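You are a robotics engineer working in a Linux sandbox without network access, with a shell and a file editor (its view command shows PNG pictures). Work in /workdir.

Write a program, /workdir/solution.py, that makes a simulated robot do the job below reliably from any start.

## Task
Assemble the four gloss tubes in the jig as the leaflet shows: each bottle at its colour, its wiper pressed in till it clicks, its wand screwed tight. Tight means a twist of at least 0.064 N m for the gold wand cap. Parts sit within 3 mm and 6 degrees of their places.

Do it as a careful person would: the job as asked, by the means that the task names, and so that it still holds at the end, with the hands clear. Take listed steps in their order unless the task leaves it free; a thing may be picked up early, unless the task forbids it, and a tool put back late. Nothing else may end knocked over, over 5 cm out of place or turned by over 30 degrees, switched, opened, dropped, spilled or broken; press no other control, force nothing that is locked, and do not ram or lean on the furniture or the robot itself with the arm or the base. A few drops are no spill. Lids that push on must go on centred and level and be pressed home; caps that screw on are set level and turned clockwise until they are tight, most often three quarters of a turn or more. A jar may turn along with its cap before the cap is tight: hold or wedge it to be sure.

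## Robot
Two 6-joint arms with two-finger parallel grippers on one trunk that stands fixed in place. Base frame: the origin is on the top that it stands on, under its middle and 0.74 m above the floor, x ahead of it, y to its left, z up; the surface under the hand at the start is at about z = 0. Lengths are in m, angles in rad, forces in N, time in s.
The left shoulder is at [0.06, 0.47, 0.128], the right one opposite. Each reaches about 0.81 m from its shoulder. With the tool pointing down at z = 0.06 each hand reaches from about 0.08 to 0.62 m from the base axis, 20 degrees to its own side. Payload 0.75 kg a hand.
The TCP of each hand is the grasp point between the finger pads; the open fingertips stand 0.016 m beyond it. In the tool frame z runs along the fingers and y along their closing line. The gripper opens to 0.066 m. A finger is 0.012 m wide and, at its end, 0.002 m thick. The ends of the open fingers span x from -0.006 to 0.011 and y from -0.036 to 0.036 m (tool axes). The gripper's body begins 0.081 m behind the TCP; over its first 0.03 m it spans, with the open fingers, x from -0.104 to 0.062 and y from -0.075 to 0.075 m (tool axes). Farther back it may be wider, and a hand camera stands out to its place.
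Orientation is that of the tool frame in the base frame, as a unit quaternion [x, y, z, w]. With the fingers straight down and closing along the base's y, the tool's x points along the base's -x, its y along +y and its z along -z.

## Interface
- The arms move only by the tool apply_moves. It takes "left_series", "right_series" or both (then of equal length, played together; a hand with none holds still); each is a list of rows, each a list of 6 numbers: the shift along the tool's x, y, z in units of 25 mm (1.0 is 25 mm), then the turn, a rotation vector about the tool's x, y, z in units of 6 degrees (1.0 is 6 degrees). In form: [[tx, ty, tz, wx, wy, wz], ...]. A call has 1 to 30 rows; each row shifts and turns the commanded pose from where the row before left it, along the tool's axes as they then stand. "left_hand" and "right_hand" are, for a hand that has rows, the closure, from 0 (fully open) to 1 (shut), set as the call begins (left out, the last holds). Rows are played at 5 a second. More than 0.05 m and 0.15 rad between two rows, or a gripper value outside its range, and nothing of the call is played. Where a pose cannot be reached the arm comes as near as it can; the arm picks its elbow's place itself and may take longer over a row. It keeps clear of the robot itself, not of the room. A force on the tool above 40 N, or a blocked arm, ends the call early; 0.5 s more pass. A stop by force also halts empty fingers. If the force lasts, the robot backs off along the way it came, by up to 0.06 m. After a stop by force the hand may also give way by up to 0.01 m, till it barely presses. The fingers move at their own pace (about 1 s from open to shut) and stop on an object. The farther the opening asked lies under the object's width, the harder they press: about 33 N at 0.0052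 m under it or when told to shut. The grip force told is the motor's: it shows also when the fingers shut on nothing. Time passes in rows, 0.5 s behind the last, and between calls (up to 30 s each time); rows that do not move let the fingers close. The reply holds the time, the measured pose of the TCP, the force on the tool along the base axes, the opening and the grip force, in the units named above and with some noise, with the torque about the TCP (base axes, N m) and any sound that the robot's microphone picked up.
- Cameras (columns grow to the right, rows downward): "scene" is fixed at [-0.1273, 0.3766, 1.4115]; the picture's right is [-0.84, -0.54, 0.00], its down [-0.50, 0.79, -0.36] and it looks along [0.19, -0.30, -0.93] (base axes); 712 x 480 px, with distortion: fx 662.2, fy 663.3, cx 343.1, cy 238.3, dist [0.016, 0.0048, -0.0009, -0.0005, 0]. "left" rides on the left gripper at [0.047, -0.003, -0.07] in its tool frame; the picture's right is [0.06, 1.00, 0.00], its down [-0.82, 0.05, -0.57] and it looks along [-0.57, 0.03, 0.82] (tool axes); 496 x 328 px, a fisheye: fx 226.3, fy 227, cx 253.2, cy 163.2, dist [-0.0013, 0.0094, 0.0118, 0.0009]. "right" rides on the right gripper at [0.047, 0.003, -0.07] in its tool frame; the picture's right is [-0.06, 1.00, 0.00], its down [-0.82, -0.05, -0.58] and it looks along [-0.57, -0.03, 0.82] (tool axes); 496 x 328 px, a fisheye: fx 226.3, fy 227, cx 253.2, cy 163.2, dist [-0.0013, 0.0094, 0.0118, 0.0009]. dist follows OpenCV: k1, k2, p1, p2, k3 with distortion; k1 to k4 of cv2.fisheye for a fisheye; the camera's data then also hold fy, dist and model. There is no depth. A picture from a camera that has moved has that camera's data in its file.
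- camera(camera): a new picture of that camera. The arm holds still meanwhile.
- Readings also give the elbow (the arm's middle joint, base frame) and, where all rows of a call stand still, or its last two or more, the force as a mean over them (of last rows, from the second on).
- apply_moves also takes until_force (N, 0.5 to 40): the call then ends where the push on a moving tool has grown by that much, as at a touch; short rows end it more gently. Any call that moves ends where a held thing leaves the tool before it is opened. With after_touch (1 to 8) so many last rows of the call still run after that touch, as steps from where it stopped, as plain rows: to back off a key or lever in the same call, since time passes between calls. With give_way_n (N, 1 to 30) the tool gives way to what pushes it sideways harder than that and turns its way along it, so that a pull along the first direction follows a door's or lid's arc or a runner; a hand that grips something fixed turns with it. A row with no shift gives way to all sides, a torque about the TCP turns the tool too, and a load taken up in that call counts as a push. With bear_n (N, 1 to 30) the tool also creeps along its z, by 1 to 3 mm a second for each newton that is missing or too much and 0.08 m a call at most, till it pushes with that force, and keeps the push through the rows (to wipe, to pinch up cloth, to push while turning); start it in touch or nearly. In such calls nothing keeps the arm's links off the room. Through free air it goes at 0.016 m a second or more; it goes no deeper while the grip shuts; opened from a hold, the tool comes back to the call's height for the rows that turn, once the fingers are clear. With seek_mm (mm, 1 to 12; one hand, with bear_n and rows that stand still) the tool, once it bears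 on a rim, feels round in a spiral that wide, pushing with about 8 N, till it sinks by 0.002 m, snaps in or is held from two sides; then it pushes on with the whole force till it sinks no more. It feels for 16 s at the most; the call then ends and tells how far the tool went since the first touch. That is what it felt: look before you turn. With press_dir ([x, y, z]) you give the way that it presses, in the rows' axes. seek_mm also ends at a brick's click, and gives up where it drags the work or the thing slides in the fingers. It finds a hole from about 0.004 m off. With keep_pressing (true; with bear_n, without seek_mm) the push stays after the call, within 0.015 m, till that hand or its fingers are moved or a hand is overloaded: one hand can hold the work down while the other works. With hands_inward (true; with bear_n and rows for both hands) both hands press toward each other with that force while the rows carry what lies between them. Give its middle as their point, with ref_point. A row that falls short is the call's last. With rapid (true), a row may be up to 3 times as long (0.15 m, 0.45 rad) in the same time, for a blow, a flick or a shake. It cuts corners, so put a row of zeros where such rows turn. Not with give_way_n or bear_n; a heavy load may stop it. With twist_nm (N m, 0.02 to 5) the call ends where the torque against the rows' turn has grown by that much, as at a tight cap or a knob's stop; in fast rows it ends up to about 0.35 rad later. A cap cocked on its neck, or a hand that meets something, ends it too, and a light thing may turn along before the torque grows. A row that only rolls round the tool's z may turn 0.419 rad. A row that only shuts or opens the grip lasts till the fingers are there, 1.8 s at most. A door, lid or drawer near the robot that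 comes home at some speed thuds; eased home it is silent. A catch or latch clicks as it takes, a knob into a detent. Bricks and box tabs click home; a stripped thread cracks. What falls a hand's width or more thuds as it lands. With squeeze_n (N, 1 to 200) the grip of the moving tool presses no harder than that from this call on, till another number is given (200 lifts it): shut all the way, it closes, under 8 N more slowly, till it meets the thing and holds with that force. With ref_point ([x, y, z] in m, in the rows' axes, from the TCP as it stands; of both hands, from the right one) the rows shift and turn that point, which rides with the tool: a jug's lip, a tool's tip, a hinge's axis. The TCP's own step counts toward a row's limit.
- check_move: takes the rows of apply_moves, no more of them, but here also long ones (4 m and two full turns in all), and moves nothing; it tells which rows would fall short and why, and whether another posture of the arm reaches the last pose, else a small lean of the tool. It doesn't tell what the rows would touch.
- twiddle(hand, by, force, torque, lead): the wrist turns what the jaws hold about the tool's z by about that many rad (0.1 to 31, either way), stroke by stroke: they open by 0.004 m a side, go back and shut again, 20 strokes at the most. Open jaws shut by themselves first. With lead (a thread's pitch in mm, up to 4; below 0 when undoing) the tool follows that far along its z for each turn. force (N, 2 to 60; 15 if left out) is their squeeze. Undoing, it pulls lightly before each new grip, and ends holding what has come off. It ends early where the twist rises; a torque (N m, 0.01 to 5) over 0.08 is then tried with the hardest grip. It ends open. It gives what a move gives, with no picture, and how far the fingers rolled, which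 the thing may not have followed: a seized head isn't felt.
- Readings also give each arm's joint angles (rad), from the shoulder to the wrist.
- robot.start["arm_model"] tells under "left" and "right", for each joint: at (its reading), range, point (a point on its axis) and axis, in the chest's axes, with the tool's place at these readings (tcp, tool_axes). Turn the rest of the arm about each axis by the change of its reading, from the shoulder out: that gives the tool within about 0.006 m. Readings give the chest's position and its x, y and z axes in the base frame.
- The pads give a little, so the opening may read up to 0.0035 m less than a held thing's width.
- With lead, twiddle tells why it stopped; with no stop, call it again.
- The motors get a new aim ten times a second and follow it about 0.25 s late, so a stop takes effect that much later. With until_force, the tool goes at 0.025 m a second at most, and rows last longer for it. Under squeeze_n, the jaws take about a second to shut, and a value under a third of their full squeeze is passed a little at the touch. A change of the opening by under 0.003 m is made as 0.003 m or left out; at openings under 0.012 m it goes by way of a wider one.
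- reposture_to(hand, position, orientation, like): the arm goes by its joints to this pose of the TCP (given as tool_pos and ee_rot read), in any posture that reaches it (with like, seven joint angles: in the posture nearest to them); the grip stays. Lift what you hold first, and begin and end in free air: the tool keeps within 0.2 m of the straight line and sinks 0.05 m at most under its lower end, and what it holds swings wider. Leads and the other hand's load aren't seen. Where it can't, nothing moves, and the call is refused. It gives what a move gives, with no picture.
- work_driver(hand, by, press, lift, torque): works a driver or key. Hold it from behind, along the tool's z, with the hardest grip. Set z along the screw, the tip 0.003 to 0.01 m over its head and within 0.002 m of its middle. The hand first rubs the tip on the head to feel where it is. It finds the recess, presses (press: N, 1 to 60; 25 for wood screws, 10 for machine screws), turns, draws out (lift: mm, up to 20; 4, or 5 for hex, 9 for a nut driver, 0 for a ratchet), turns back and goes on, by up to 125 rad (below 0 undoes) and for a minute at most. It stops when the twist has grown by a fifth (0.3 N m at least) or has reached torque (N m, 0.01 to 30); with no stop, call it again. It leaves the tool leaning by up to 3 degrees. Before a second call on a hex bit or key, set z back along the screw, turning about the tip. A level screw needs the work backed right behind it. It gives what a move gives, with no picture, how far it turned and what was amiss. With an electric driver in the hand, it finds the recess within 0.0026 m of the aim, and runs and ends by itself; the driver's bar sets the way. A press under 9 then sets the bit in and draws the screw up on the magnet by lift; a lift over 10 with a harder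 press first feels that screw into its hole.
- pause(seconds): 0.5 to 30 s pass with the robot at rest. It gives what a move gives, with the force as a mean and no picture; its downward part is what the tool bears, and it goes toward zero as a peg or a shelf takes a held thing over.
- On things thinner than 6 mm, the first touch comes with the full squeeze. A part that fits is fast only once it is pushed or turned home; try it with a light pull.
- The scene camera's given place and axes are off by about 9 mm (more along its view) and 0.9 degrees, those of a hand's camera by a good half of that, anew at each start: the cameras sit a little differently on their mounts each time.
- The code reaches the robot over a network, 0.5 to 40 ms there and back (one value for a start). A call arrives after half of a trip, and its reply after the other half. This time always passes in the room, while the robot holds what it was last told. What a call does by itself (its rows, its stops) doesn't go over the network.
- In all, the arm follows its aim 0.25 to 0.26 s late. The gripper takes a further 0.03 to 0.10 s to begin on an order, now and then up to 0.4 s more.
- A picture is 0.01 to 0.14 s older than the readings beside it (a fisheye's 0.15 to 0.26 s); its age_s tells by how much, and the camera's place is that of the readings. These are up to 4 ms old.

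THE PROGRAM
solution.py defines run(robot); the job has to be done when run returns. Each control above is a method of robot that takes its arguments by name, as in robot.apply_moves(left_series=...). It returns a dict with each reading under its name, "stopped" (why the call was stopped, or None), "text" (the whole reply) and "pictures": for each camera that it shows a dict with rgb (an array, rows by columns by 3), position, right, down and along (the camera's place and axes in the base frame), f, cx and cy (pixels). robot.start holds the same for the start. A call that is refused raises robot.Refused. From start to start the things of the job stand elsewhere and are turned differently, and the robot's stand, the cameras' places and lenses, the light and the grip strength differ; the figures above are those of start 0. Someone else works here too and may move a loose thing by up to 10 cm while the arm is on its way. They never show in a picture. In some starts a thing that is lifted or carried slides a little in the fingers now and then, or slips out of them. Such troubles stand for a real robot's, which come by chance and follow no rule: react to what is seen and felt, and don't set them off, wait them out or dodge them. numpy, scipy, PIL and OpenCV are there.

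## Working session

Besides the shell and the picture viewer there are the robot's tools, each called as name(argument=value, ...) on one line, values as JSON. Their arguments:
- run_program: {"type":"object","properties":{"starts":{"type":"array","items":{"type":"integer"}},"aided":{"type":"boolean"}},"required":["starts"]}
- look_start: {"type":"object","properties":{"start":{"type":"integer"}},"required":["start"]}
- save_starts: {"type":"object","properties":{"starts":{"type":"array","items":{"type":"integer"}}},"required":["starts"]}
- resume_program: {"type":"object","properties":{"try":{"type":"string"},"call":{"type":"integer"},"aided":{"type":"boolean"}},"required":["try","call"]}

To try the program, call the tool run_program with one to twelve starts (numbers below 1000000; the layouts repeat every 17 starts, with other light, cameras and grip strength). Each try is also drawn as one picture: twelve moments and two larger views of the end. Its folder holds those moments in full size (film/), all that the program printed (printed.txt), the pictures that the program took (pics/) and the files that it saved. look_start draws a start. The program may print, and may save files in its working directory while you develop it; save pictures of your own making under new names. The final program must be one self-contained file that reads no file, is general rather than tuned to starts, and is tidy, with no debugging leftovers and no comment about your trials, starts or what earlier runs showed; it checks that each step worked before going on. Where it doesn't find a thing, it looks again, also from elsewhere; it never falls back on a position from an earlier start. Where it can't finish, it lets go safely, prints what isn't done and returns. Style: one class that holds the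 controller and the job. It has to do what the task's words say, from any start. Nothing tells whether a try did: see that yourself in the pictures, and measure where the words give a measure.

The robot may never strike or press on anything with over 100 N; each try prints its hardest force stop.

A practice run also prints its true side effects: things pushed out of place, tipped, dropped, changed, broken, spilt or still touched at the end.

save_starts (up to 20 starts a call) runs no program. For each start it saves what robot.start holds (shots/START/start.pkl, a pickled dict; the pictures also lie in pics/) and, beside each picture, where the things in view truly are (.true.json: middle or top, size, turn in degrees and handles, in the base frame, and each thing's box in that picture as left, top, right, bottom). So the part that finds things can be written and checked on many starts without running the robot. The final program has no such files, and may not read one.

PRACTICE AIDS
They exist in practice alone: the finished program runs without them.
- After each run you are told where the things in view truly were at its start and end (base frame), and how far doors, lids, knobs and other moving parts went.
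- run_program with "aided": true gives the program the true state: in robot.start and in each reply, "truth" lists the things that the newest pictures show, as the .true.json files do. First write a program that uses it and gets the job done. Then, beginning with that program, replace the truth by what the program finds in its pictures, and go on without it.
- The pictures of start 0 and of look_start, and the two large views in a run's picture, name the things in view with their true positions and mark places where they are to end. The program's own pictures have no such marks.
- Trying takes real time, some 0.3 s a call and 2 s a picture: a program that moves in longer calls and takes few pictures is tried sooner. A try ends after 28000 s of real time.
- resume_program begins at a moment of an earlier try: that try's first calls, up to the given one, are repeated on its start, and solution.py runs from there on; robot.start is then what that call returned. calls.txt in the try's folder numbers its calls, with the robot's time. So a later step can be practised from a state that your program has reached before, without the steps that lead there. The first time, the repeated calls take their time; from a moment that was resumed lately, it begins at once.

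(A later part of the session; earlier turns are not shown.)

```bash
cd /workdir && ls && cat build.sh && wc -l src/* solution.py
```

```text
a1.py
a2.py
a3.py
a4.py
a5.py
a6.py
a7.py
a8.py
an1.py
an2.py
an3.py
an4.py
build.sh
calib.pkl
cam.py
core.py
ctl.py
data.py
dev.py
dev_old.py
e2.py
e3.py
e4.py
e_1.py
e_2.py
e_3.py
e_4.py
ed.py
explib.py
fake.py
finger.pkl
fingerfit.py
fk2.py
j0.py
j1.py
jigfit.py
kin.py
lg.sh
mem.txt
mk.sh
p1.py
p2.py
p3.py
pics
rp.py
runs
s1.py
shots
solution.py
src
src_014
src_015
src_016
src_017
src_old
src_pretidy
start0
t1.py
t10.py
t11.py
t12.py
t13.py
t14.py
t15.py
t2.py
t3.py
t4.py
t5.py
t6.py
t7.py
t8.py
t9.py
truth.py
u1.py
u2.py
u3.py
u4.py
u5.py
u6.py
u7.py
u8.py
util.py
v1.py
v2.py
v3.py
v4.py
v5.py
v6.py
v7.py
v8.py
v9.py
viz
vz.py
w1.py
w2.py
w3.py
w4.py
w5.py
w6.py
w7.py
x1.py
x10.py
x11.py
x12.py
x2.py
x3.py
x4.py
x5.py
x6.py
x7.py
x8.py
x9.py
y1.py
y10.py
y11.py
y12.py
y13.py
y14.py
y2.py
y3.py
y4.py
y5.py
y6.py
y7.py
y8.py
y9.py
z1.py
z10.py
z11.py
z12.py
z2.py
z3.py
z4.py
z5.py
z6.py
z7.py
z8.py
z9.py
#!/bin/bash
cd /workdir; cat src/*.py > core.py
if [ -n "$1" ]; then cat core.py dev.py "$@" > solution.py; else cp core.py solution.py; fi
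    24 src/00_head.py
   174 src/10_geom.py
   228 src/20_world.py
   293 src/30_vision.py
   350 src/50_motion.py
   301 src/60_seeing.py
   401 src/70_job.py
  1771 solution.py
  3542 total
```

```bash
cd /workdir && cat src/00_head.py src/10_geom.py src/20_world.py
```

```text
"""Assembles four lip-gloss tubes in a jig: bottles, then wipers, then wands.

Lengths are in metres and angles in radians. A pose is a 4 x 4 matrix in the base frame.
A part's z axis points the way that is up in the finished tube.
"""
import collections
import contextlib
import itertools
import re
from types import SimpleNamespace as Record

import cv2
import numpy as np
from numpy.linalg import inv, norm
from scipy.ndimage import gaussian_filter, maximum_filter
from scipy.optimize import least_squares
from scipy.spatial.transform import Rotation

MM = 0.001
DEG = np.pi / 180
MM_DEG = np.array([MM] * 3 + [DEG] * 3)  # units of a shift and a turn
UP = np.array([0.0, 0.0, 1.0])
X, Y, Z = 0, 1, 2


# ---------------------------------------------------------------- geometry (all of it takes batches)

def unit(v):
    return v / (norm(v, axis=-1, keepdims=True) + 1e-12)


def turn(axis, angle):
    """Rotation about a coordinate axis."""
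    angle = np.asarray(angle, float)
    i, j = (axis + 1) % 3, (axis + 2) % 3
    R = np.zeros(angle.shape + (3, 3))
    R[..., axis, axis] = 1
    R[..., i, i] = R[..., j, j] = np.cos(angle)
    R[..., j, i], R[..., i, j] = np.sin(angle), -np.sin(angle)
    return R


def rot(vector):
    return Rotation.from_rotvec(vector).as_matrix()


def rotvec(R):
    return Rotation.from_matrix(R).as_rotvec()


def pose(position=(0, 0, 0), R=np.eye(3)):
    position = np.asarray(position, float)
    T = np.zeros(np.broadcast_shapes(position.shape[:-1], R.shape[:-2]) + (4, 4))
    T[..., :3, :3], T[..., :3, 3], T[..., 3, 3] = R, position, 1
    return T


def place(T, points):
    """Points given in the frame T, in the frame that T is given in."""
    return np.asarray(points, float) @ np.swapaxes(T[..., :3, :3], -1, -2) + T[..., None, :3, 3]


def spot(T, point):
    return place(T, [point])[..., 0, :]


def raised(T, height):
    return pose(T[..., :3, 3] + np.multiply.outer(height, UP), T[..., :3, :3])


def levelled(T):
    """A pose as it would be flat on the mat."""
    return pose(T[:3, 3] * [1, 1, 0], turn(Z, np.arctan2(T[1, 0], T[0, 0])))


def between(A, B, step=10 * MM):
    """Poses on the straight way from A (left out) to B."""
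    shift, twist = B[:3, 3] - A[:3, 3], rotvec(A[:3, :3].T @ B[:3, :3])
    count = int(max(norm(shift) / step, norm(twist) / 0.1)) + 1
    share = np.arange(1, count + 1)[:, None] / count
    return pose(A[:3, 3] + share * shift, A[:3, :3] @ rot(share * twist))


def grid(*axes):
    return np.array(list(itertools.product(*axes)), float)


def yaws(step, end=360, begin=0):
    return pose(R=turn(Z, np.arange(begin, end, step) * DEG))


def leeway(*amounts):
    """Three shifts in mm and three turns in degrees."""
    return np.array(amounts) * MM_DEG


def root(matrix):
    values, vectors = np.linalg.eigh(matrix)
    return (vectors * np.sqrt(np.maximum(values, 0))).T


# ---------------------------------------------------------------- the arms

SIDE = {"left": 1, "right": -1}
OTHER = {"left": "right", "right": "left"}
SHOULDER = {hand: np.array([0.06, 0.47 * side, 0.128]) for hand, side in SIDE.items()}
UPPER_ARM, FOREARM, HAND, ELBOW_BEND = np.hypot(0.3, 0.06), 0.3, 0.2, np.arctan2(0.06, 0.3)
FLANGE_TO_TOOL = turn(Y, np.pi / 2)
TOOL_DOWN = turn(Y, np.pi)
JOINT_LOW = np.array([-2.8, -1.6, 0.5, -2.85, 0.35, -2.97])  # off the stops and the singular postures
JOINT_HIGH = np.array([2.8, 1.1, 2.85, 2.85, 2.08, 2.97])
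FULL_OPENING = 66 * MM
PAD = np.array([3.5, 0, 16]) * MM  # the middle of the fingertips' ends, in the tool frame
CAMERA_MOUNT = {"left": pose([0.0475, -0.0029, -0.0703], rot([-0.48971, -0.46059, 1.45974])),
                "right": pose([0.0475, 0.0029, -0.0703], rot([-0.46884, -0.4975, 1.57463]))}
# A finger's cross sections in mm: z, the range of x, the range of y beyond half the opening.
FINGER = np.array([[16, -1.5, 8.4, 0, 2], [9, -4, 10, 0.7, 5], [0, -7.5, 11.5, 1.6, 8.6], [-12, -12, 14, 2.8, 13.7],
                   [-26, -17, 19, 4.2, 19.5], [-42, -23, 24, 5.8, 26], [-62, -25, 25, 3, 32]])
# The rest of the hand as balls in mm: x, y, z, radius.
HAND_BALLS = np.array([[0, y, -90, 27] for y in (-52, -26, 0, 26, 52)]
                      + [[50, 0, -78, 17], [35, 0, -102, 24], [-45, 0, -110, 26], [0, 0, -128, 42],
                         [0, 0, -165, 40], [0, 0, -200, 40], [-80, 0, -102, 32]]) * MM


def skeleton(hand, q):
    """Tool pose, elbow and wrist at the joint angles q."""
    side, q = -SIDE[hand], np.asarray(q, float)
    waist = turn(Z, side * q[..., 0])
    forearm = waist @ turn(Y, q[..., 1] + q[..., 2] - np.pi / 2)
    elbow = SHOULDER[hand] + UPPER_ARM * (waist @ turn(Y, q[..., 1] + ELBOW_BEND - np.pi / 2))[..., 0]
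    wrist = elbow + FOREARM * forearm[..., 0]
    R = forearm @ turn(X, side * q[..., 3]) @ turn(Y, q[..., 4]) @ turn(X, side * q[..., 5]) @ FLANGE_TO_TOOL
    return pose(wrist + HAND * R[..., 2], R), elbow, wrist


def forward(hand, q):
    return skeleton(hand, q)[0]


def inverse(hand, T):
    """Joint angles for a tool pose; out of reach they show a straight elbow."""
    side = -SIDE[hand]
    x, y, z = np.moveaxis(T[..., :3, 3] - HAND * T[..., :3, 2] - SHOULDER[hand], -1, 0)
    cosine = (x * x + y * y + z * z - UPPER_ARM ** 2 - FOREARM ** 2) / (2 * UPPER_ARM * FOREARM)
    bend, waist = np.arccos(np.clip(cosine, -1, 1)), np.arctan2(y, x)
    shoulder = (np.pi / 2 - ELBOW_BEND - np.arctan2(z, np.hypot(x, y))
                - np.arctan2(FOREARM * np.sin(bend), UPPER_ARM + FOREARM * np.cos(bend)))
    elbow = bend + ELBOW_BEND
    forearm = turn(Z, waist) @ turn(Y, shoulder + elbow - np.pi / 2)
    W = np.swapaxes(forearm, -1, -2) @ T[..., :3, :3] @ FLANGE_TO_TOOL.T
    return np.stack([side * waist, shoulder, elbow, side * np.arctan2(W[..., 1, 0], -W[..., 2, 0]),
                     np.arccos(np.clip(W[..., 0, 0], -1, 1)), side * np.arctan2(W[..., 0, 1], W[..., 0, 2])], -1)


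def joint_room(q):
    return np.minimum(q - JOINT_LOW, JOINT_HIGH - q).min(-1)


def finger_corners(opening):
    """The corners of both fingers' cross sections in the tool frame, by finger and section."""
    one = np.array([grid(s[1:3], s[3:5], s[:1]) for s in FINGER]) * MM + [0, opening / 2, 0]
    return np.array([one * [1, -1, 1], one])


def finger_points(opening):
    """Points all over both fingers."""
    corners = finger_corners(opening)
    rings = np.concatenate([corners, (corners[:, :, :2] + corners[:, :, 2:]) / 2], 2)
    return np.concatenate([rings, (rings[:, 1:] + rings[:, :-1]) / 2], 1).reshape(-1, 3)


def arm_balls(hand, q, balls):
    """Centres and radii of balls that cover the hand and the arm, after those given in the tool frame."""
    T, elbow, wrist = skeleton(hand, q)
    balls = np.vstack([balls, HAND_BALLS])
    links = [elbow + share * (wrist - elbow) for share in np.linspace(0, 0.85, 7)]
    links += [elbow + share * (SHOULDER[hand] - elbow) for share in (0.15, 0.3, 0.45)]
    centres = np.concatenate([place(T, balls[:, :3]), np.stack(links, -2)], -2)
    return centres, np.r_[balls[:, 3], np.full(len(links), 35 * MM)]


def self_clearance(hand, q):
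    """Room between the forearm and the block that stands out from the back of the hand."""
    T, elbow, wrist = skeleton(hand, q)
    block, along = spot(T, HAND_BALLS[-1, :3]) - wrist, unit(elbow - wrist)
    nearest = along * np.maximum(np.sum(block * along, -1, keepdims=True), 0)
    return norm(block - nearest, axis=-1) - 55 * MM


def shoulder_load(hand, q):
    """Rough gravity torque on the shoulder, which its friction grows with."""
    T, elbow, wrist = skeleton(hand, q)
    reach = norm((np.array([wrist, spot(T, [0, 0, -0.1])]) - SHOULDER[hand])[:, :2], axis=1)
    return 2.3 * np.sin(q[1] + ELBOW_BEND) + reach @ [4.6, 7.1]


PARKED = {hand: inverse(hand, pose([0.27, 0.36 * side, 0.24], turn(Z, -0.5 * side) @ TOOL_DOWN))
          for hand, side in SIDE.items()}


# ---------------------------------------------------------------- the things (sizes in mm)

def solid(lower, upper, cue=None, spacing=2.0):
    """A convex piece between two rings of corners, whose outline shows in pictures as a step in one cue.

    Its `edges` are points, each with the direction of its edge and the normals of the two faces that meet there.
    """
    lower, upper = corners = np.array([lower, upper], float) * MM
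    low, high = corners.min((0, 1)), corners.max((0, 1))
    after, top = np.roll(lower, -1, 0), np.tile(UP, (len(lower), 1))
    sides = unit(np.cross(after - lower, upper - lower))
    edges = []
    for rows in ((lower, after, sides, -top), (upper, np.roll(upper, -1, 0), sides, top),
                 (lower, upper, sides, np.roll(sides, 1, 0))):
        for a, b, one, two in zip(*rows):
            count = round(norm(b - a) / MM / spacing + 0.3) if cue else 0
            edges += [(a + (b - a) * (i + 0.5) / count, unit(b - a), one, two) for i in range(count)]
    normals = np.vstack([sides, -top[0], top[0]])
    return Record(cue=cue, edges=np.reshape(edges, (-1, 4, 3)), normals=normals, round=len(lower) > 4,
                  levels=np.sum(normals * np.vstack([lower, lower[0], upper[0]]), 1),
                  middle=(low + high) / 2, half=(high - low) / 2)


def oblong(x, y, z):
    return [(x[0], y[0], z), (x[1], y[0], z), (x[1], y[1], z), (x[0], y[1], z)]


def block(x, y, z, cue=None, **options):
    return solid(oblong(x, y, z[0]), oblong(x, y, z[1]), cue, **options)


def drum(radius, z, cue=None, lower_radius=None):
    ring = 1.004 * turn(Z, np.arange(24) * 15 * DEG)[:, :, 0]
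    return solid(ring * (lower_radius or radius) + z[0] * UP, ring * radius + z[1] * UP, cue)


def moved(pieces, shift):
    return [Record(cue=piece.cue, edges=piece.edges + np.outer([1, 0, 0, 0], shift), normals=piece.normals,
                   round=piece.round, levels=piece.levels + piece.normals @ shift, middle=piece.middle + shift,
                   half=piece.half)
            for piece in pieces]


def distance(points, pieces, T):
    """How far points are from a thing."""
    local, gaps = (points - T[:3, 3]) @ T[:3, :3], []
    for piece in pieces:
        if piece.round:
            x, y, z = np.moveaxis(local - piece.middle, -1, 0)
            outside = np.stack([np.hypot(x, y), np.abs(z)], -1) - piece.half[1:]
        else:
            outside = local @ piece.normals.T - piece.levels
        gaps.append(norm(np.maximum(outside, 0), axis=-1) + np.minimum(outside.max(-1), 0))
    return np.min(gaps, 0)


def balls_around(pieces, T):
    """Balls (centre, radius) that cover a slender thing."""
    balls = np.array([[*(piece.middle + share * piece.half * UP), norm(piece.half[:1 if piece.round else 2])]
                      for piece in pieces for share in (-1, 0, 1)])
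    return np.c_[place(T, balls[:, :3]), balls[:, 3]]


COLOURS = ("purple", "orange", "red", "pink")
POCKET_Y = dict(zip(COLOURS, (-87, -29, 29, 87)))
POCKETS = {colour: np.array([8, y, 10]) * MM for colour, y in POCKET_Y.items()}  # their floors, in the jig's frame
TENT = oblong((-94, 96), (-210, 210), 0), oblong((42, 48), (-210, 210), 265)
SHAPES = {
    "jig": [block((-33, 33), (-120, 120), (0, 34)),
            block((-33, 33), (-120, 120), (33.9, 34), "bright", spacing=5)]
    + [block((-28.2, -13.5), (y - 16.5, y + 16.5), (33.9, 34), colour, spacing=7) for colour, y in POCKET_Y.items()],
    "rack": [block((-57.5, 57.5), (-105, 105), (0, 8), "solid", spacing=10),
             block((27.5, 57.5), (-105, 105), (0, 68), "solid", spacing=10),
             block((27.5, 57.5), (-105, 105), (67.9, 68), "bright", spacing=10)],
    "board": [block((-60, 60), (-60, 60), (0, 16), "solid", spacing=8),
              block((-60, 60), (-60, 60), (15.9, 16), "bright", spacing=8)],
    "leaflet": [solid(*TENT, "solid", spacing=16)],
    "wiper": [drum(6, (0, 11.3), "white"), drum(7.9, (11.3, 12.5), "white"), drum(5.25, (12.4, 12.5), "dark"),
              drum(3, (0, 0.1), "dark")],
    "wand": [drum(11, (0, 31), "gold"), drum(2.75, (-50, 0), "bright"), drum(2.75, (-56, -50), "bright", 1)],
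    **{colour: [block((-11.8, 11.8), (-11.8, 11.8), (0, 62), colour, spacing=3), drum(7.9, (62, 73), colour),
                drum(6.15, (72.9, 73), "dark")] for colour in COLOURS}}
# What a search from afar goes by; of the leaflet only the front edge stands out against the mat.
TEMPLATES = {**SHAPES, "leaflet": [solid(*TENT), block((-94, -30), (-213, 213), (0, 0.1), "solid", spacing=16)],
             "wiper": [drum(6, (0, 11.3), "solid"), drum(7.9, (11.3, 12.5), "bright"), *SHAPES["wiper"][2:]]}
NAMES = {**{kind: kind for kind in SHAPES}, **{colour: colour + " bottle" for colour in COLOURS}}
FURNITURE = ("jig", "rack", "board", "leaflet")
LEVELS = {"rack": (8, 68), "board": (6, 16), "jig": (34,)}  # the heights at which things may rest on them
ARM_FOOT = [block((-105, 90), (-100, 100), (0, 25)), block((-65, 65), (-65, 65), (0, 110))]
MAST = block((-250, 45), (-45, 45), (0, 800))
FIXTURES = [MAST, *(piece for shoulder in SHOULDER.values() for piece in moved(ARM_FOOT, shoulder * [1, 1, 0]))]
KEEP_OUT = [moved([drum(95, (-55, 65))], shoulder)[0] for shoulder in SHOULDER.values()]  # the robot stops a hand here
AREA = np.array([[-0.1, -0.58], [0.66, 0.58]])  # the corners of the part of the mat that the arms work over


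def wall(x):
    return block((x, x + 300), (-900, 900), (0, 900))


UNSEEN = [block((-300, 800), (-700, 700), (0, 105)), block((400, 800), (-250, 350), (0, 200)),
          block((440, 800), (-250, 350), (0, 270)), wall(570)]  # where things may be before they have been seen


def resting(kind):
    """The ways in which a thing can rest at height 0 with its main piece over the origin, each in all its turns."""
    def stance(tilt, height, turns):
        R = turn(Y, tilt * DEG)
        return turns @ pose(height * MM * UP - R @ SHAPES[kind][0].middle * [1, 1, 0], R)

    if kind == "wiper":
        return [stance(0, 0, yaws(360)), stance(80, 5.9, yaws(20)), stance(180, 12.5, yaws(360))]
    if kind == "wand":
        return [stance(90, 11, yaws(6)), stance(0, 0, yaws(360))]
    if kind in COLOURS:
        return [stance(0, 0, yaws(15, 90)), stance(90, 12, yaws(10))]
    return [stance(0, 0, {"board": yaws(4, 90), "leaflet": yaws(3, 60, -60)}.get(kind, yaws(4)))]


def tumbled(kind):
    """Poses all round, with a part's main piece on the origin."""
    steepest, rolls = (126, (0, 45)) if kind in COLOURS else (162, [0])
    tilts, turns, rolls = grid(range(18, steepest + 1, 36), range(0, 360, 30), rolls).T * DEG
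    return pose(R=turn(Z, turns) @ turn(Y, tilts) @ turn(Z, rolls)) @ pose(-SHAPES[kind][0].middle)


def middle(kind, T):
    return spot(T, SHAPES[kind][0].middle)


def look_alikes(kind, T):
    """A pose and those that look much like it: a standing bottle's or a lying wiper's other turns."""
    turns = yaws(360)
    if kind in COLOURS and T[2, 2] > 0.7:
        turns = yaws(30, 90)
    elif kind == "wiper" and abs(T[2, 2]) < 0.4:
        turns = yaws(30)
    return pose(middle(kind, T)) @ turns @ pose(-middle(kind, T)) @ T


def supported(kind, T, stance):
    """A measured pose, put back to the height and the tilt of its stance, unless the part lies propped up."""
    if kind != "wiper" and abs(stance[2, 2]) < 0.1 and abs(T[2, 2]) > np.sin(9 * DEG):
        return T
    heading = rotvec(T[:3, :3] @ stance[:3, :3].T)[2]
    return pose(middle(kind, T) * [1, 1, 0], turn(Z, heading)) @ pose(-middle(kind, stance) * [1, 1, 0]) @ stance


def rests_on(centre, level, furniture):
    """Whether a thing with its middle here can rest at a level: borne by the mat or furniture, and not buried."""
    def gap(height):
        return min((distance(np.r_[centre[:2], height], *thing) for thing in furniture), default=np.inf)

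    return gap(centre[2]) > 2 * MM and (gap(level - 2 * MM) < 5 * MM if level else gap(4 * MM) > -3 * MM)


def pad_pieces(opening):
    """The parts of the fingers whose outline the hand's camera sees."""
    def ring(side, z, x_low, x_high, *y):
        return oblong((x_low, x_high), sorted(side * (np.array(y) + opening / 2 / MM)), z)

    sections = (((-12, -11.75, 13.95, 2.8, 13.7), (16, -1.5, 8.4, 0, 2)),
                ((-40, -22, 0, 5.6, 14), (-12, -11.75, 5, 2.8, 9)))
    return [solid(ring(side, *lower), ring(side, *upper), "dark") for lower, upper in sections for side in (1, -1)]


# ---------------------------------------------------------------- how the parts are handled

EMPTY, BOTTLE_IN, WIPER_IN, WIPER_HOME, WAND_IN, TIGHT = range(6)  # the stages of a tube
TO_DO = ("its bottle is not in the jig", "it has no wiper", "its wiper has not clicked home", "it has no wand",
         "its wand is not screwed tight")
NECK_TOP, WIPER_TOP, CAP_TOP = 73 * MM, 12.5 * MM, 31 * MM
LEAD = 3 * MM / (2 * np.pi)  # of the cap's thread, for each radian


def parts_of(colour, stage):
    """The parts of a tube at a stage, with their heights over the pocket's floor."""
    parts = [(colour, 0), ("wiper", (63 if stage == WIPER_IN else 62) * MM),
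             ("wand", (69 if stage == WAND_IN else 63) * MM)]
    return parts[:(0, 1, 2, 2, 3, 3)[stage]]


def seat_height(colour, stage):
    """How high over the pocket's floor the topmost part of a tube sits at a stage."""
    return parts_of(colour, stage)[-1][1]


def next_part(colour, stage):
    return {EMPTY: colour, BOTTLE_IN: "wiper", WIPER_HOME: "wand"}.get(stage)


def assembled(parts):
    return [piece for kind, height in parts for piece in moved(SHAPES[kind], height * UP)]


def wiper_in_neck(tilt):
    """The poses over a bottle's foot of a wiper that has caught in the neck at a tilt, in all its turns."""
    centre = (69.25 + 9 * np.sin(tilt * DEG)) * MM * UP
    return yaws(30 if tilt else 360) @ pose(centre, turn(Y, tilt * DEG)) @ pose(-WIPER_TOP / 2 * UP)


def holds(leans, heights, depth, width, openings, cost=0.0, rolls=(0,)):
    """Ways to take a part: the fingers lean against its axis, which they meet at a height and reach past by a depth."""
    point = PAD - depth * MM * UP
    return [Record(tool=pose(height * MM * UP, turn(Y, lean * DEG) @ TOOL_DOWN @ turn(Z, roll * DEG)) @ pose(-point),
                   point=point, width=width * MM, opening=opening * MM, cost=cost)
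            for lean, height, opening, roll in itertools.product(leans, heights, openings, rolls)]


# For each kind: its holds, the step of its symmetry, its squeeze, its lowest point, how far the fingers must rise to be
# clear of it, and its heights over its seat: where it enters, where it is felt on the way down, where it may be let go.
HANDLING = {
    "wiper": Record(holds=holds((0, 15, 30), [11.9], 4.8, 16, (32, 25)) + holds((50, 62), [11.9], 4, 16, (32, 25), 0.3)
                    + holds((132, 140), [4.7], 2, 12, (30, 23), 1) + holds((160, 180), [5], 2, 12, [23], 3)
                    + holds([80], [6], 3, 13.7, [23], 5, rolls=range(0, 360, 45)),
                    step=15, squeeze=15, foot=0, clear=15 * MM, entry=10 * MM,
                    way_in=np.array([5, 0]) * MM, home=7.8 * MM),
    "wand": Record(holds=holds((0, 61, 70, 84), [16], 6, 22, (38, 29)) + holds((61, 78), (9, 23), 6, 22, (36, 29), 0.5)
                   + holds((100, 118), [16], 6, 22, (36, 29), 1) + holds((90, 112), [-10], 4, 5.5, [13], 2)
                   + holds((66, 90, 114), (-21, -34), 4, 5.5, [13], 2.5),
                   step=15, squeeze=200, foot=-56 * MM, clear=28 * MM, entry=62 * MM,
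                   way_in=np.array([56, 50, 36, 20, 8, -1]) * MM, home=6 * MM),
    **dict.fromkeys(COLOURS, Record(
        holds=holds((0, -14), [55], 7, 24, (44, 34)) + holds([28], [55], 7, 24, (44, 34), 0.2)
        + holds((45, 60, 80), [51], 7, 24, (44, 34), 0.4) + holds((80, 115), [20], 7, 24, [36], 3),
        step=90, squeeze=200, foot=0, clear=35 * MM, entry=24 * MM,
        way_in=np.array([18, 12, 4, -3]) * MM, home=13 * MM))}
```

```bash
cd /workdir && cat src/30_vision.py
```

```text
# ---------------------------------------------------------------- pictures

MAT_COLOUR = np.array([0.62, 1.0, 0.82])
# How things look once the mat has its colour: the logs of red and of blue over green, then the spread along and
# across the way from grey to there.
TINTS = {"mat": (-0.48, -0.2, 0.14, 0.06), "plain": (0.0, -0.03, 0.08, 0.06), "purple": (0.6, 0.85, 0.35, 0.14),
         "orange": (0.62, -0.75, 0.4, 0.13), "red": (1.35, 0.1, 0.35, 0.14), "pink": (0.5, 0.2, 0.14, 0.08),
         "gold": (0.22, -1.2, 0.5, 0.16)}
SHADES = np.array([[0.3, 0.59, 0.11], [0.14, -0.12, -0.02], [-0.05, -0.09, 0.14]], "f4").T  # colour edges are less true
CUES = (*COLOURS, "gold", "solid", "bright", "dark", "white")
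ONE = 64  # images are kept as small integers, in which this stands for 1


def blur(image, sigma):
    return cv2.GaussianBlur(image, (0, 0), sigma)


def sample(image, pixels):
    """An image's values at pixels in any arrangement; nothing outside it."""
    flat = pixels.reshape(-1, 2).astype("f4")
    rows = np.resize(flat, (len(flat) // 512 + 1, 512, 2))
    values = cv2.remap(image, rows, None, cv2.INTER_LINEAR, borderMode=cv2.BORDER_CONSTANT)
    values = values.reshape(-1, *image.shape[2:])[:len(flat)]
    return values.reshape(pixels.shape[:-1] + image.shape[2:]) / np.float32(ONE)


def mat_colour(pictures):
    """The colour of the green mat as a camera shows it."""
    rgb = np.vstack([blur(picture["rgb"], 1.5)[::4, ::4].reshape(-1, 3) for picture in pictures]) + 1.0
    green = rgb[(rgb[:, 1] > 1.15 * rgb[:, 0]) & (rgb[:, 1] > rgb[:, 2]) & (rgb[:, 1] > 60)]
    return np.median(green / green[:, 1:2], 0)


def cue_images(rgb):
    """For each cue, how much of it every pixel has."""
    logs = np.log(blur(rgb, 0.8) + 6)
    tint = logs[..., ::2] - logs[..., 1:2]
    odds = {}
    for name, (red, blue, along, across) in TINTS.items():
        way, off = unit(np.array([red, blue], "f4")), tint - np.array([red, blue], "f4")
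        odds[name] = (1 + ((off @ way / along) ** 2 + (off[..., ::-1] @ (way * [1, -1]) / across) ** 2) / 6) ** -4
    total = sum(odds.values()) + 0.01
    light = blur(rgb, 0.6).mean(2)
    lit = np.clip(light / 15 - 1.5, 0, 1)
    cues = {name: odd / total * lit for name, odd in odds.items()}
    level = 1.5 * np.log1p(light / 20)
    glare = np.clip(blur(rgb, 0.6).min(2) / 40 - 3.75, 0, 1)  # pixels this bright have lost their true tint
    cues.update(solid=1 - cues["mat"], bright=level, dark=4 - level,
                white=np.maximum(cues["plain"], glare) + 0.6 * level)
    return np.array([np.clip(cues[name] * ONE + 0.5, 0, 255).astype("u1") for name in CUES])


def picture_of(picture, balance):
    """A picture's lens, its shades in linear light, and its cues."""
    rgb = (picture["rgb"] * balance).astype("f4")
    shades = blur(np.minimum(rgb / 255, 1.4) ** 2.2 @ SHADES, 0.7) * 240 * ONE
    return dict(lens=picture, shades=shades.astype("i2"), cues=cue_images(rgb))


def project(view, points):
    """Where points show in a fisheye picture."""
    lens, T = view.lens, view.pose.astype(points.dtype)
    x, y, z = np.moveaxis((points - T[:3, 3]) @ T[:3, :3], -1, 0)
    radius = np.sqrt(x * x + y * y) + 1e-9
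    angle = np.minimum(np.arctan2(radius, z), 1.5)
    scale = angle * np.polyval(np.array([*lens["dist"][::-1], 1], points.dtype), angle * angle) / radius
    return np.stack([x * scale * lens["f"] + lens["cx"], y * scale * lens["fy"] + lens["cy"]], -1)


def clear_pixels(view, mount, opening):
    """The pixels inside the lens's circle that the fingers don't cover."""
    clear = np.zeros(view.shades.shape[:2], "u1")
    cv2.circle(clear, (round(view.lens["cx"]), round(view.lens["cy"])), 245, ONE, -1)
    clear[:3], clear[-3:], clear[:, :3], clear[:, -3:] = 0, 0, 0, 0
    height, width = clear.shape
    for finger, edge in zip(project(Record(lens=view.lens, pose=mount), finger_corners(opening)), (0, width)):
        for pair in zip(finger, [*finger[1:], [[edge, height], [edge, 0.55 * height]]]):
            cv2.fillConvexPoly(clear, cv2.convexHull(np.vstack(pair).round().astype("i4")), 0)
    return cv2.erode(clear, np.ones((3, 3)))


def hidden(points, eye, things):
    """Which points lie behind (or inside) things, each given as its pieces and its pose."""
    covered = np.zeros(len(points), bool)
    for pieces, T in things:
        ends = (np.vstack([points, eye]) - T[:3, 3]) @ T[:3, :3]
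        for piece in pieces:
            heights = ends @ piece.normals.T - piece.levels + 0.3 * MM
            if piece.half[2] > 0.3 * MM and heights.min(0).max() < 0:
                here, there = heights[:-1], heights[-1]
                crossing = here / (here - there + 1e-12)
                enter = np.where(here > 0, np.where(there > 0, 2, crossing), 0).max(1)
                covered |= enter < np.where(there > 0, crossing, 1).min(1)
    return covered


def outline(view, pieces, T, others=()):
    """Points of the pieces' outlines that a view shows: in the thing's frame, in the picture, the outward directions
    there, and their cues."""
    edges = np.vstack([piece.edges for piece in pieces])
    cues = np.concatenate([[CUES.index(piece.cue)] * len(piece.edges) for piece in pieces if piece.cue])
    sight = spot(inv(T), view.pose[:3, 3]) - edges[:, 0]
    rim = np.sum(sight * edges[:, 2], 1) * np.sum(sight * edges[:, 3], 1) < 0
    edges, cues = edges[rim], cues[rim]
    points = place(T, edges[:, 0])
    pixels = project(view, points)
    along, out = (project(view, points + MM * way @ T[:3, :3].T) - pixels
                  for way in (edges[:, 1], edges[:, 2] + edges[:, 3]))
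    normals = unit(along)[:, ::-1] * [1, -1]
    normals *= np.sign(np.sum(normals * out, 1, keepdims=True))
    end_on = np.abs(np.sum(edges[:, 1] * unit(sight[rim]), 1)) > 0.97
    shown = ((sample(view.clear, pixels + 2 * normals) * sample(view.clear, pixels - 2 * normals) > 0.9)
             & ~end_on & ~hidden(points, view.pose[:3, 3], [(pieces, T), *others]))
    return edges[shown, 0], pixels[shown], normals[shown], cues[shown]


def find_edges(view, pixels, normals, cues, reach):
    """Looks along each outward direction for where the cue falls. Gives the way there, and how clear the edge is."""
    steps = np.arange(-reach - 2, reach + 2.1, 0.5)
    line = pixels[:, None] + steps[:, None] * normals[:, None]
    beside = [line + side * normals[:, None, ::-1] * [1, -1] for side in (-0.7, 0.7)]
    layer = cues[:, None, None] * [0, view.cues.shape[1]]
    cue = sum(sample(view.cues.reshape(-1, view.cues.shape[2]), points + layer) for points in beside) / 2
    shades = sum(sample(view.shades, points) for points in beside) / 2
    clear = sample(view.clear, line)
    fall = (cue[:, 1:-7] - cue[:, 7:-1]) * clear[:, 1:-7] * clear[:, 7:-1]
    slope = norm(shades[:, 3:-5] - shades[:, 5:-3], axis=-1)
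    steps = steps[4:-4]
    best = np.argmax(np.clip(fall, 0, 0.6) * np.sqrt(slope) * np.exp(-0.5 * (steps / reach) ** 2), 1)[:, None]
    weights = np.maximum(slope - 0.6 * np.take_along_axis(slope, best, 1), 0) * (np.abs(steps - steps[best]) < 1.6)
    clarity = np.clip(np.take_along_axis(fall, best, 1)[:, 0] / 0.15 - 0.5, 0, 1)
    return weights @ steps / (weights.sum(1) + 1e-9), clarity * (np.abs(steps[best[:, 0]]) < reach)


def nudged(T, frame, step):
    return frame @ pose(step[..., :3], rot(step[..., 3:])) @ inv(frame) @ T


def fit(views, pieces, T, spread, frame=None, reaches=(6, 4, 3, 2, 2), others=(), sway=0.01):
    """Moves a thing till its outline lies on the pictures' edges.

    It may shift and turn by about `spread`, in the axes of `frame`, and each picture may shift by `sway` pixels.
    The result tells the pose, how well it is known, how many points of the outline show, and what share found an edge.
    """
    frame = pose(T[:3, 3]) if frame is None else frame
    prior = np.diag(np.r_[spread, [sway] * 2 * len(views)] ** -2.0)
    step = np.zeros(len(prior))
    for reach in reaches:
        near = nudged(T, frame, step[:6] + 1e-4 * np.eye(7, 6))
        rows = []
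        for view, shift in zip(views, np.eye(len(prior))[6:].reshape(len(views), 2, -1)):
            points, pixels, normals, cues = outline(view, pieces, near[6], others)
            J = normals @ shift
            J[:, :6] = np.sum((project(view, place(near[:6], points)) - pixels) * normals, -1).T / 1e-4
            rows.append((J, *find_edges(view, pixels + shift @ step, normals, cues, reach)))
        J, gaps, clarity = map(np.concatenate, zip(*rows))
        change = np.zeros(len(prior))
        for scale in np.geomspace(reach / 1.5, max(reach / 4, 0.7), 5):
            weights = 0.5 * clarity / (1 + ((gaps - J @ change) / scale) ** 2) ** 2
            known = J.T @ (J * weights[:, None])
            change = np.linalg.solve(known + prior, J.T @ (weights * gaps) - prior @ step)
        step += change
    found = clarity * (np.abs(gaps - J @ change) < 1.1)
    return Record(pose=nudged(T, frame, step[:6]), known=known[:6, :6], shown=len(gaps),
                  share=found.sum() / (len(gaps) + 5))


def clearest(fits):
    return max(fits, key=lambda found: found.share)


def plan_of(views, points, cues):
    """The cues at points of the room, as a mean over the views that counts the near ones most."""
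    total = np.zeros((len(cues) + 1,) + points.shape[:-1], "f4")
    for view in views:
        squares = np.sum((points - view.pose[:3, 3].astype("f4")) ** 2, -1)
        near = squares < 0.42 ** 2
        if near.any():
            pixels = project(view, points[near])
            weight = sample(view.clear, pixels) * (0.04 / squares[near]) ** 3
            total[:, near] += [weight * sample(view.cues[CUES.index(cue)], pixels) for cue in cues] + [weight]
    return dict(zip(cues, total[:-1] / np.where(total[-1] > 1e-3, total[-1], np.nan)))


def sweep(views, pieces, stances, centre, extent, cell, count):
    """Slides a thing's outline from above over plans of an area, in each stance. Gives the most telling poses."""
    cues = sorted({"solid", *(piece.cue for piece in pieces if piece.cue)})
    rim = int(max(np.abs(place(stances, piece.edges[:, 0])[..., :2]).max(initial=0) for piece in pieces) / cell) + 4
    nx, ny = (np.asarray(extent) / cell).astype(int)
    cells = np.moveaxis(np.mgrid[-nx - rim:nx + rim + 1, -ny - rim:ny + rim + 1, 0:1][..., 0], 0, -1)
    floor = cells * cell + [*centre[:2], 0]
    plans, best, which = {}, np.zeros((2 * nx + 1, 2 * ny + 1), "f4"), 0

    def shifted(cue, point):
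        layer = round(point[2] / (2 * cell))
        if layer not in plans:
            plans[layer] = plan_of(views, (floor + UP * layer * 2 * cell).astype("f4"), cues)
        i, j = np.round(point[:2] / cell).astype(int) + rim
        return plans[layer][cue][i:i + 2 * nx + 1, j:j + 2 * ny + 1]

    for number, T in enumerate(stances):
        marks = []
        for piece in pieces:
            edges = piece.edges @ T[:3, :3].T
            edges = edges[(edges[:, 2, 2] > 0.01) != (edges[:, 3, 2] > 0.01)]
            edges = edges[~hidden(edges[:, 0] + T[:3, 3], T[:3, 3] + 10 * UP, [(pieces, T)])]
            if len(edges) > 7 and np.linalg.eigvalsh(np.cov(edges[:, 0, :2].T))[0] > (1.6 * MM) ** 2:
                edges = edges[np.linspace(0, len(edges) - 1, min(len(edges), 16)).astype(int)]
                points, outward = edges[:, 0] + T[:3, 3], unit((edges[:, 2] + edges[:, 3]) * [1, 1, 0]) * cell * 0.8
                fall = sum(np.fmin(np.fmax(shifted(piece.cue, point - out) - shifted(piece.cue, point + out), 0), 0.5)
                           for point, out in zip(points, outward)) / len(points)
                inside = 0.7 * points[::2] + 0.3 * np.r_[spot(T, piece.middle)[:2], points[:, 2].mean()]
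                filling = piece.cue if piece.cue in TINTS else "solid"
                fill = sum(np.fmin(shifted(filling, point), 1) for point in inside) / len(inside)
                marks.append(np.sqrt(fall) * fill)
        score = (sum(marks) / len(marks)) ** 2 * (0.5 + 0.5 * np.min(marks, 0) / (np.max(marks, 0) + 1e-6))
        best, which = np.maximum(score, best), np.where(score > best, number, which)
    peaks = np.argwhere((best == cv2.dilate(best, np.ones((7, 7)))) & (best > 0.04))
    peaks = sorted(map(tuple, peaks), key=lambda peak: -best[peak])[:count]
    return [(best[peak], pose(floor[rim:, rim:][peak]) @ stances[which[peak]]) for peak in peaks]


def blobs(views, cue, area):
    """The points over an area at which the views agree best that there is much of a colour."""
    axes = [np.arange(*ends, 5 * MM) for ends in (*area.T, (10 * MM, 100 * MM))]
    points = np.stack(np.meshgrid(*axes, indexing="ij"), -1).astype("f4")
    amount = gaussian_filter(np.nan_to_num([plan_of(views, row, [cue])[cue] for row in points]), 1.2)
    peaks = np.argwhere((amount == maximum_filter(amount, 7)) & (amount > 0.25))
    return [(amount[peak], points[peak]) for peak in sorted(map(tuple, peaks), key=lambda peak: -amount[peak])]


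def best_views(views, pieces, T, others, count=5):
    """The views that show a thing best."""
    points = place(T, np.vstack([piece.edges[::7, 0] for piece in pieces]))
    worth = [np.mean(sample(view.clear, project(view, points)) * ~hidden(points, view.pose[:3, 3], others))
             / norm(view.pose[:3, 3] - T[:3, 3]) ** 2 for view in views]
    return [views[i] for i in np.argsort(worth)[::-1][:count] if worth[i] > 0]


def best_fit(views, pieces, guesses, spread, point, **options):
    """The best of the fits from several first guesses, each turning about a point of the thing."""
    return clearest(fit(views, pieces, T, spread, pose(spot(T, point)), **options) for T in guesses)


def fit_mount(hand, views):
    """Where a camera sits on its hand, from the open fingers, which stay put while the background changes."""
    rgb = np.percentile([view.lens["rgb"] for view in views], 80, axis=0)
    view = Record(**picture_of({**views[0].lens, "rgb": rgb}, 1), pose=CAMERA_MOUNT[hand],
                  clear=np.full(rgb.shape[:2], ONE, "u1"))
    pieces, spread = pad_pieces(FULL_OPENING), leeway(5, 5, 5, 0.35, 0.35, 0.35)
    found = clearest(fit([view], pieces, pose(shift), spread, view.pose, (12, 8, 5, 3, 2, 2))
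                     for shift in grid(*[(-6 * MM, 0, 6 * MM)] * 3))
    return Record(pose=inv(found.pose) @ view.pose, weight=root(found.known + np.diag(spread ** -2)))


def sight_jig(view, centre, extent):
    """The jig as a single picture shows it to its camera, or None."""
    for _, T in sweep([view], SHAPES["jig"], yaws(5), centre, extent, 6 * MM, 1):
        found = fit([view], SHAPES["jig"], T, leeway(15, 15, 15, 4, 4, 4), reaches=(10, 7, 5, 3, 2, 2))
        if found.share > 0.7 and found.shown > 100:
            doubt = inv(found.known + np.eye(6)) + np.diag(leeway(0.3, 0.3, 0.3, 0.1, 0.1, 0.1)) ** 2
            return Record(hand=view.hand, joints=view.joints, camera=view.pose, pose=found.pose,
                          weight=root(inv(doubt)), worth=found.share * found.shown)
    return None


def adjust(sightings, mounts):
    """The joints' offsets, the cameras' mounts and the jig's pose that agree best with all sightings of the jig.

    Also tells for each hand how many of its sightings agree with them.
    """
    def unpack(x):
        arms = {hand: (y[:6], mounts[hand].pose @ pose(y[6:9], rot(y[9:])))
                for hand, y in zip(SIDE, x[3:].reshape(2, 12))}
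        return arms, pose([x[0], x[1], 0], turn(Z, x[2]))

    def misses(x):
        (arms, jig), rows = unpack(x), []
        for seen in sightings:
            offset, mount = arms[seen.hand]
            T = seen.camera @ inv(forward(seen.hand, seen.joints + offset) @ mount) @ jig
            rows.append(seen.weight @ np.r_[T[:3, 3] - seen.pose[:3, 3], rotvec(T[:3, :3] @ seen.pose[:3, :3].T)])
        for hand, y in zip(SIDE, x[3:].reshape(2, 12)):
            rows += [y[:6] / [0.02, 0.02, 0.02, 0.06, 0.03, 0.06], mounts[hand].weight @ y[6:]]
        return np.concatenate(rows)

    T = max(sightings, key=lambda seen: seen.worth).pose
    guess = np.r_[T[:2, 3], np.arctan2(T[1, 0], T[0, 0]), np.zeros(24)]
    result = least_squares(misses, guess, loss="soft_l1", x_scale=0.01)
    agreeing = [seen.hand for seen, miss in zip(sightings, result.fun.reshape(-1, 6)) if norm(miss) < 7]
    return *unpack(result.x), {hand: agreeing.count(hand) for hand in SIDE}
```

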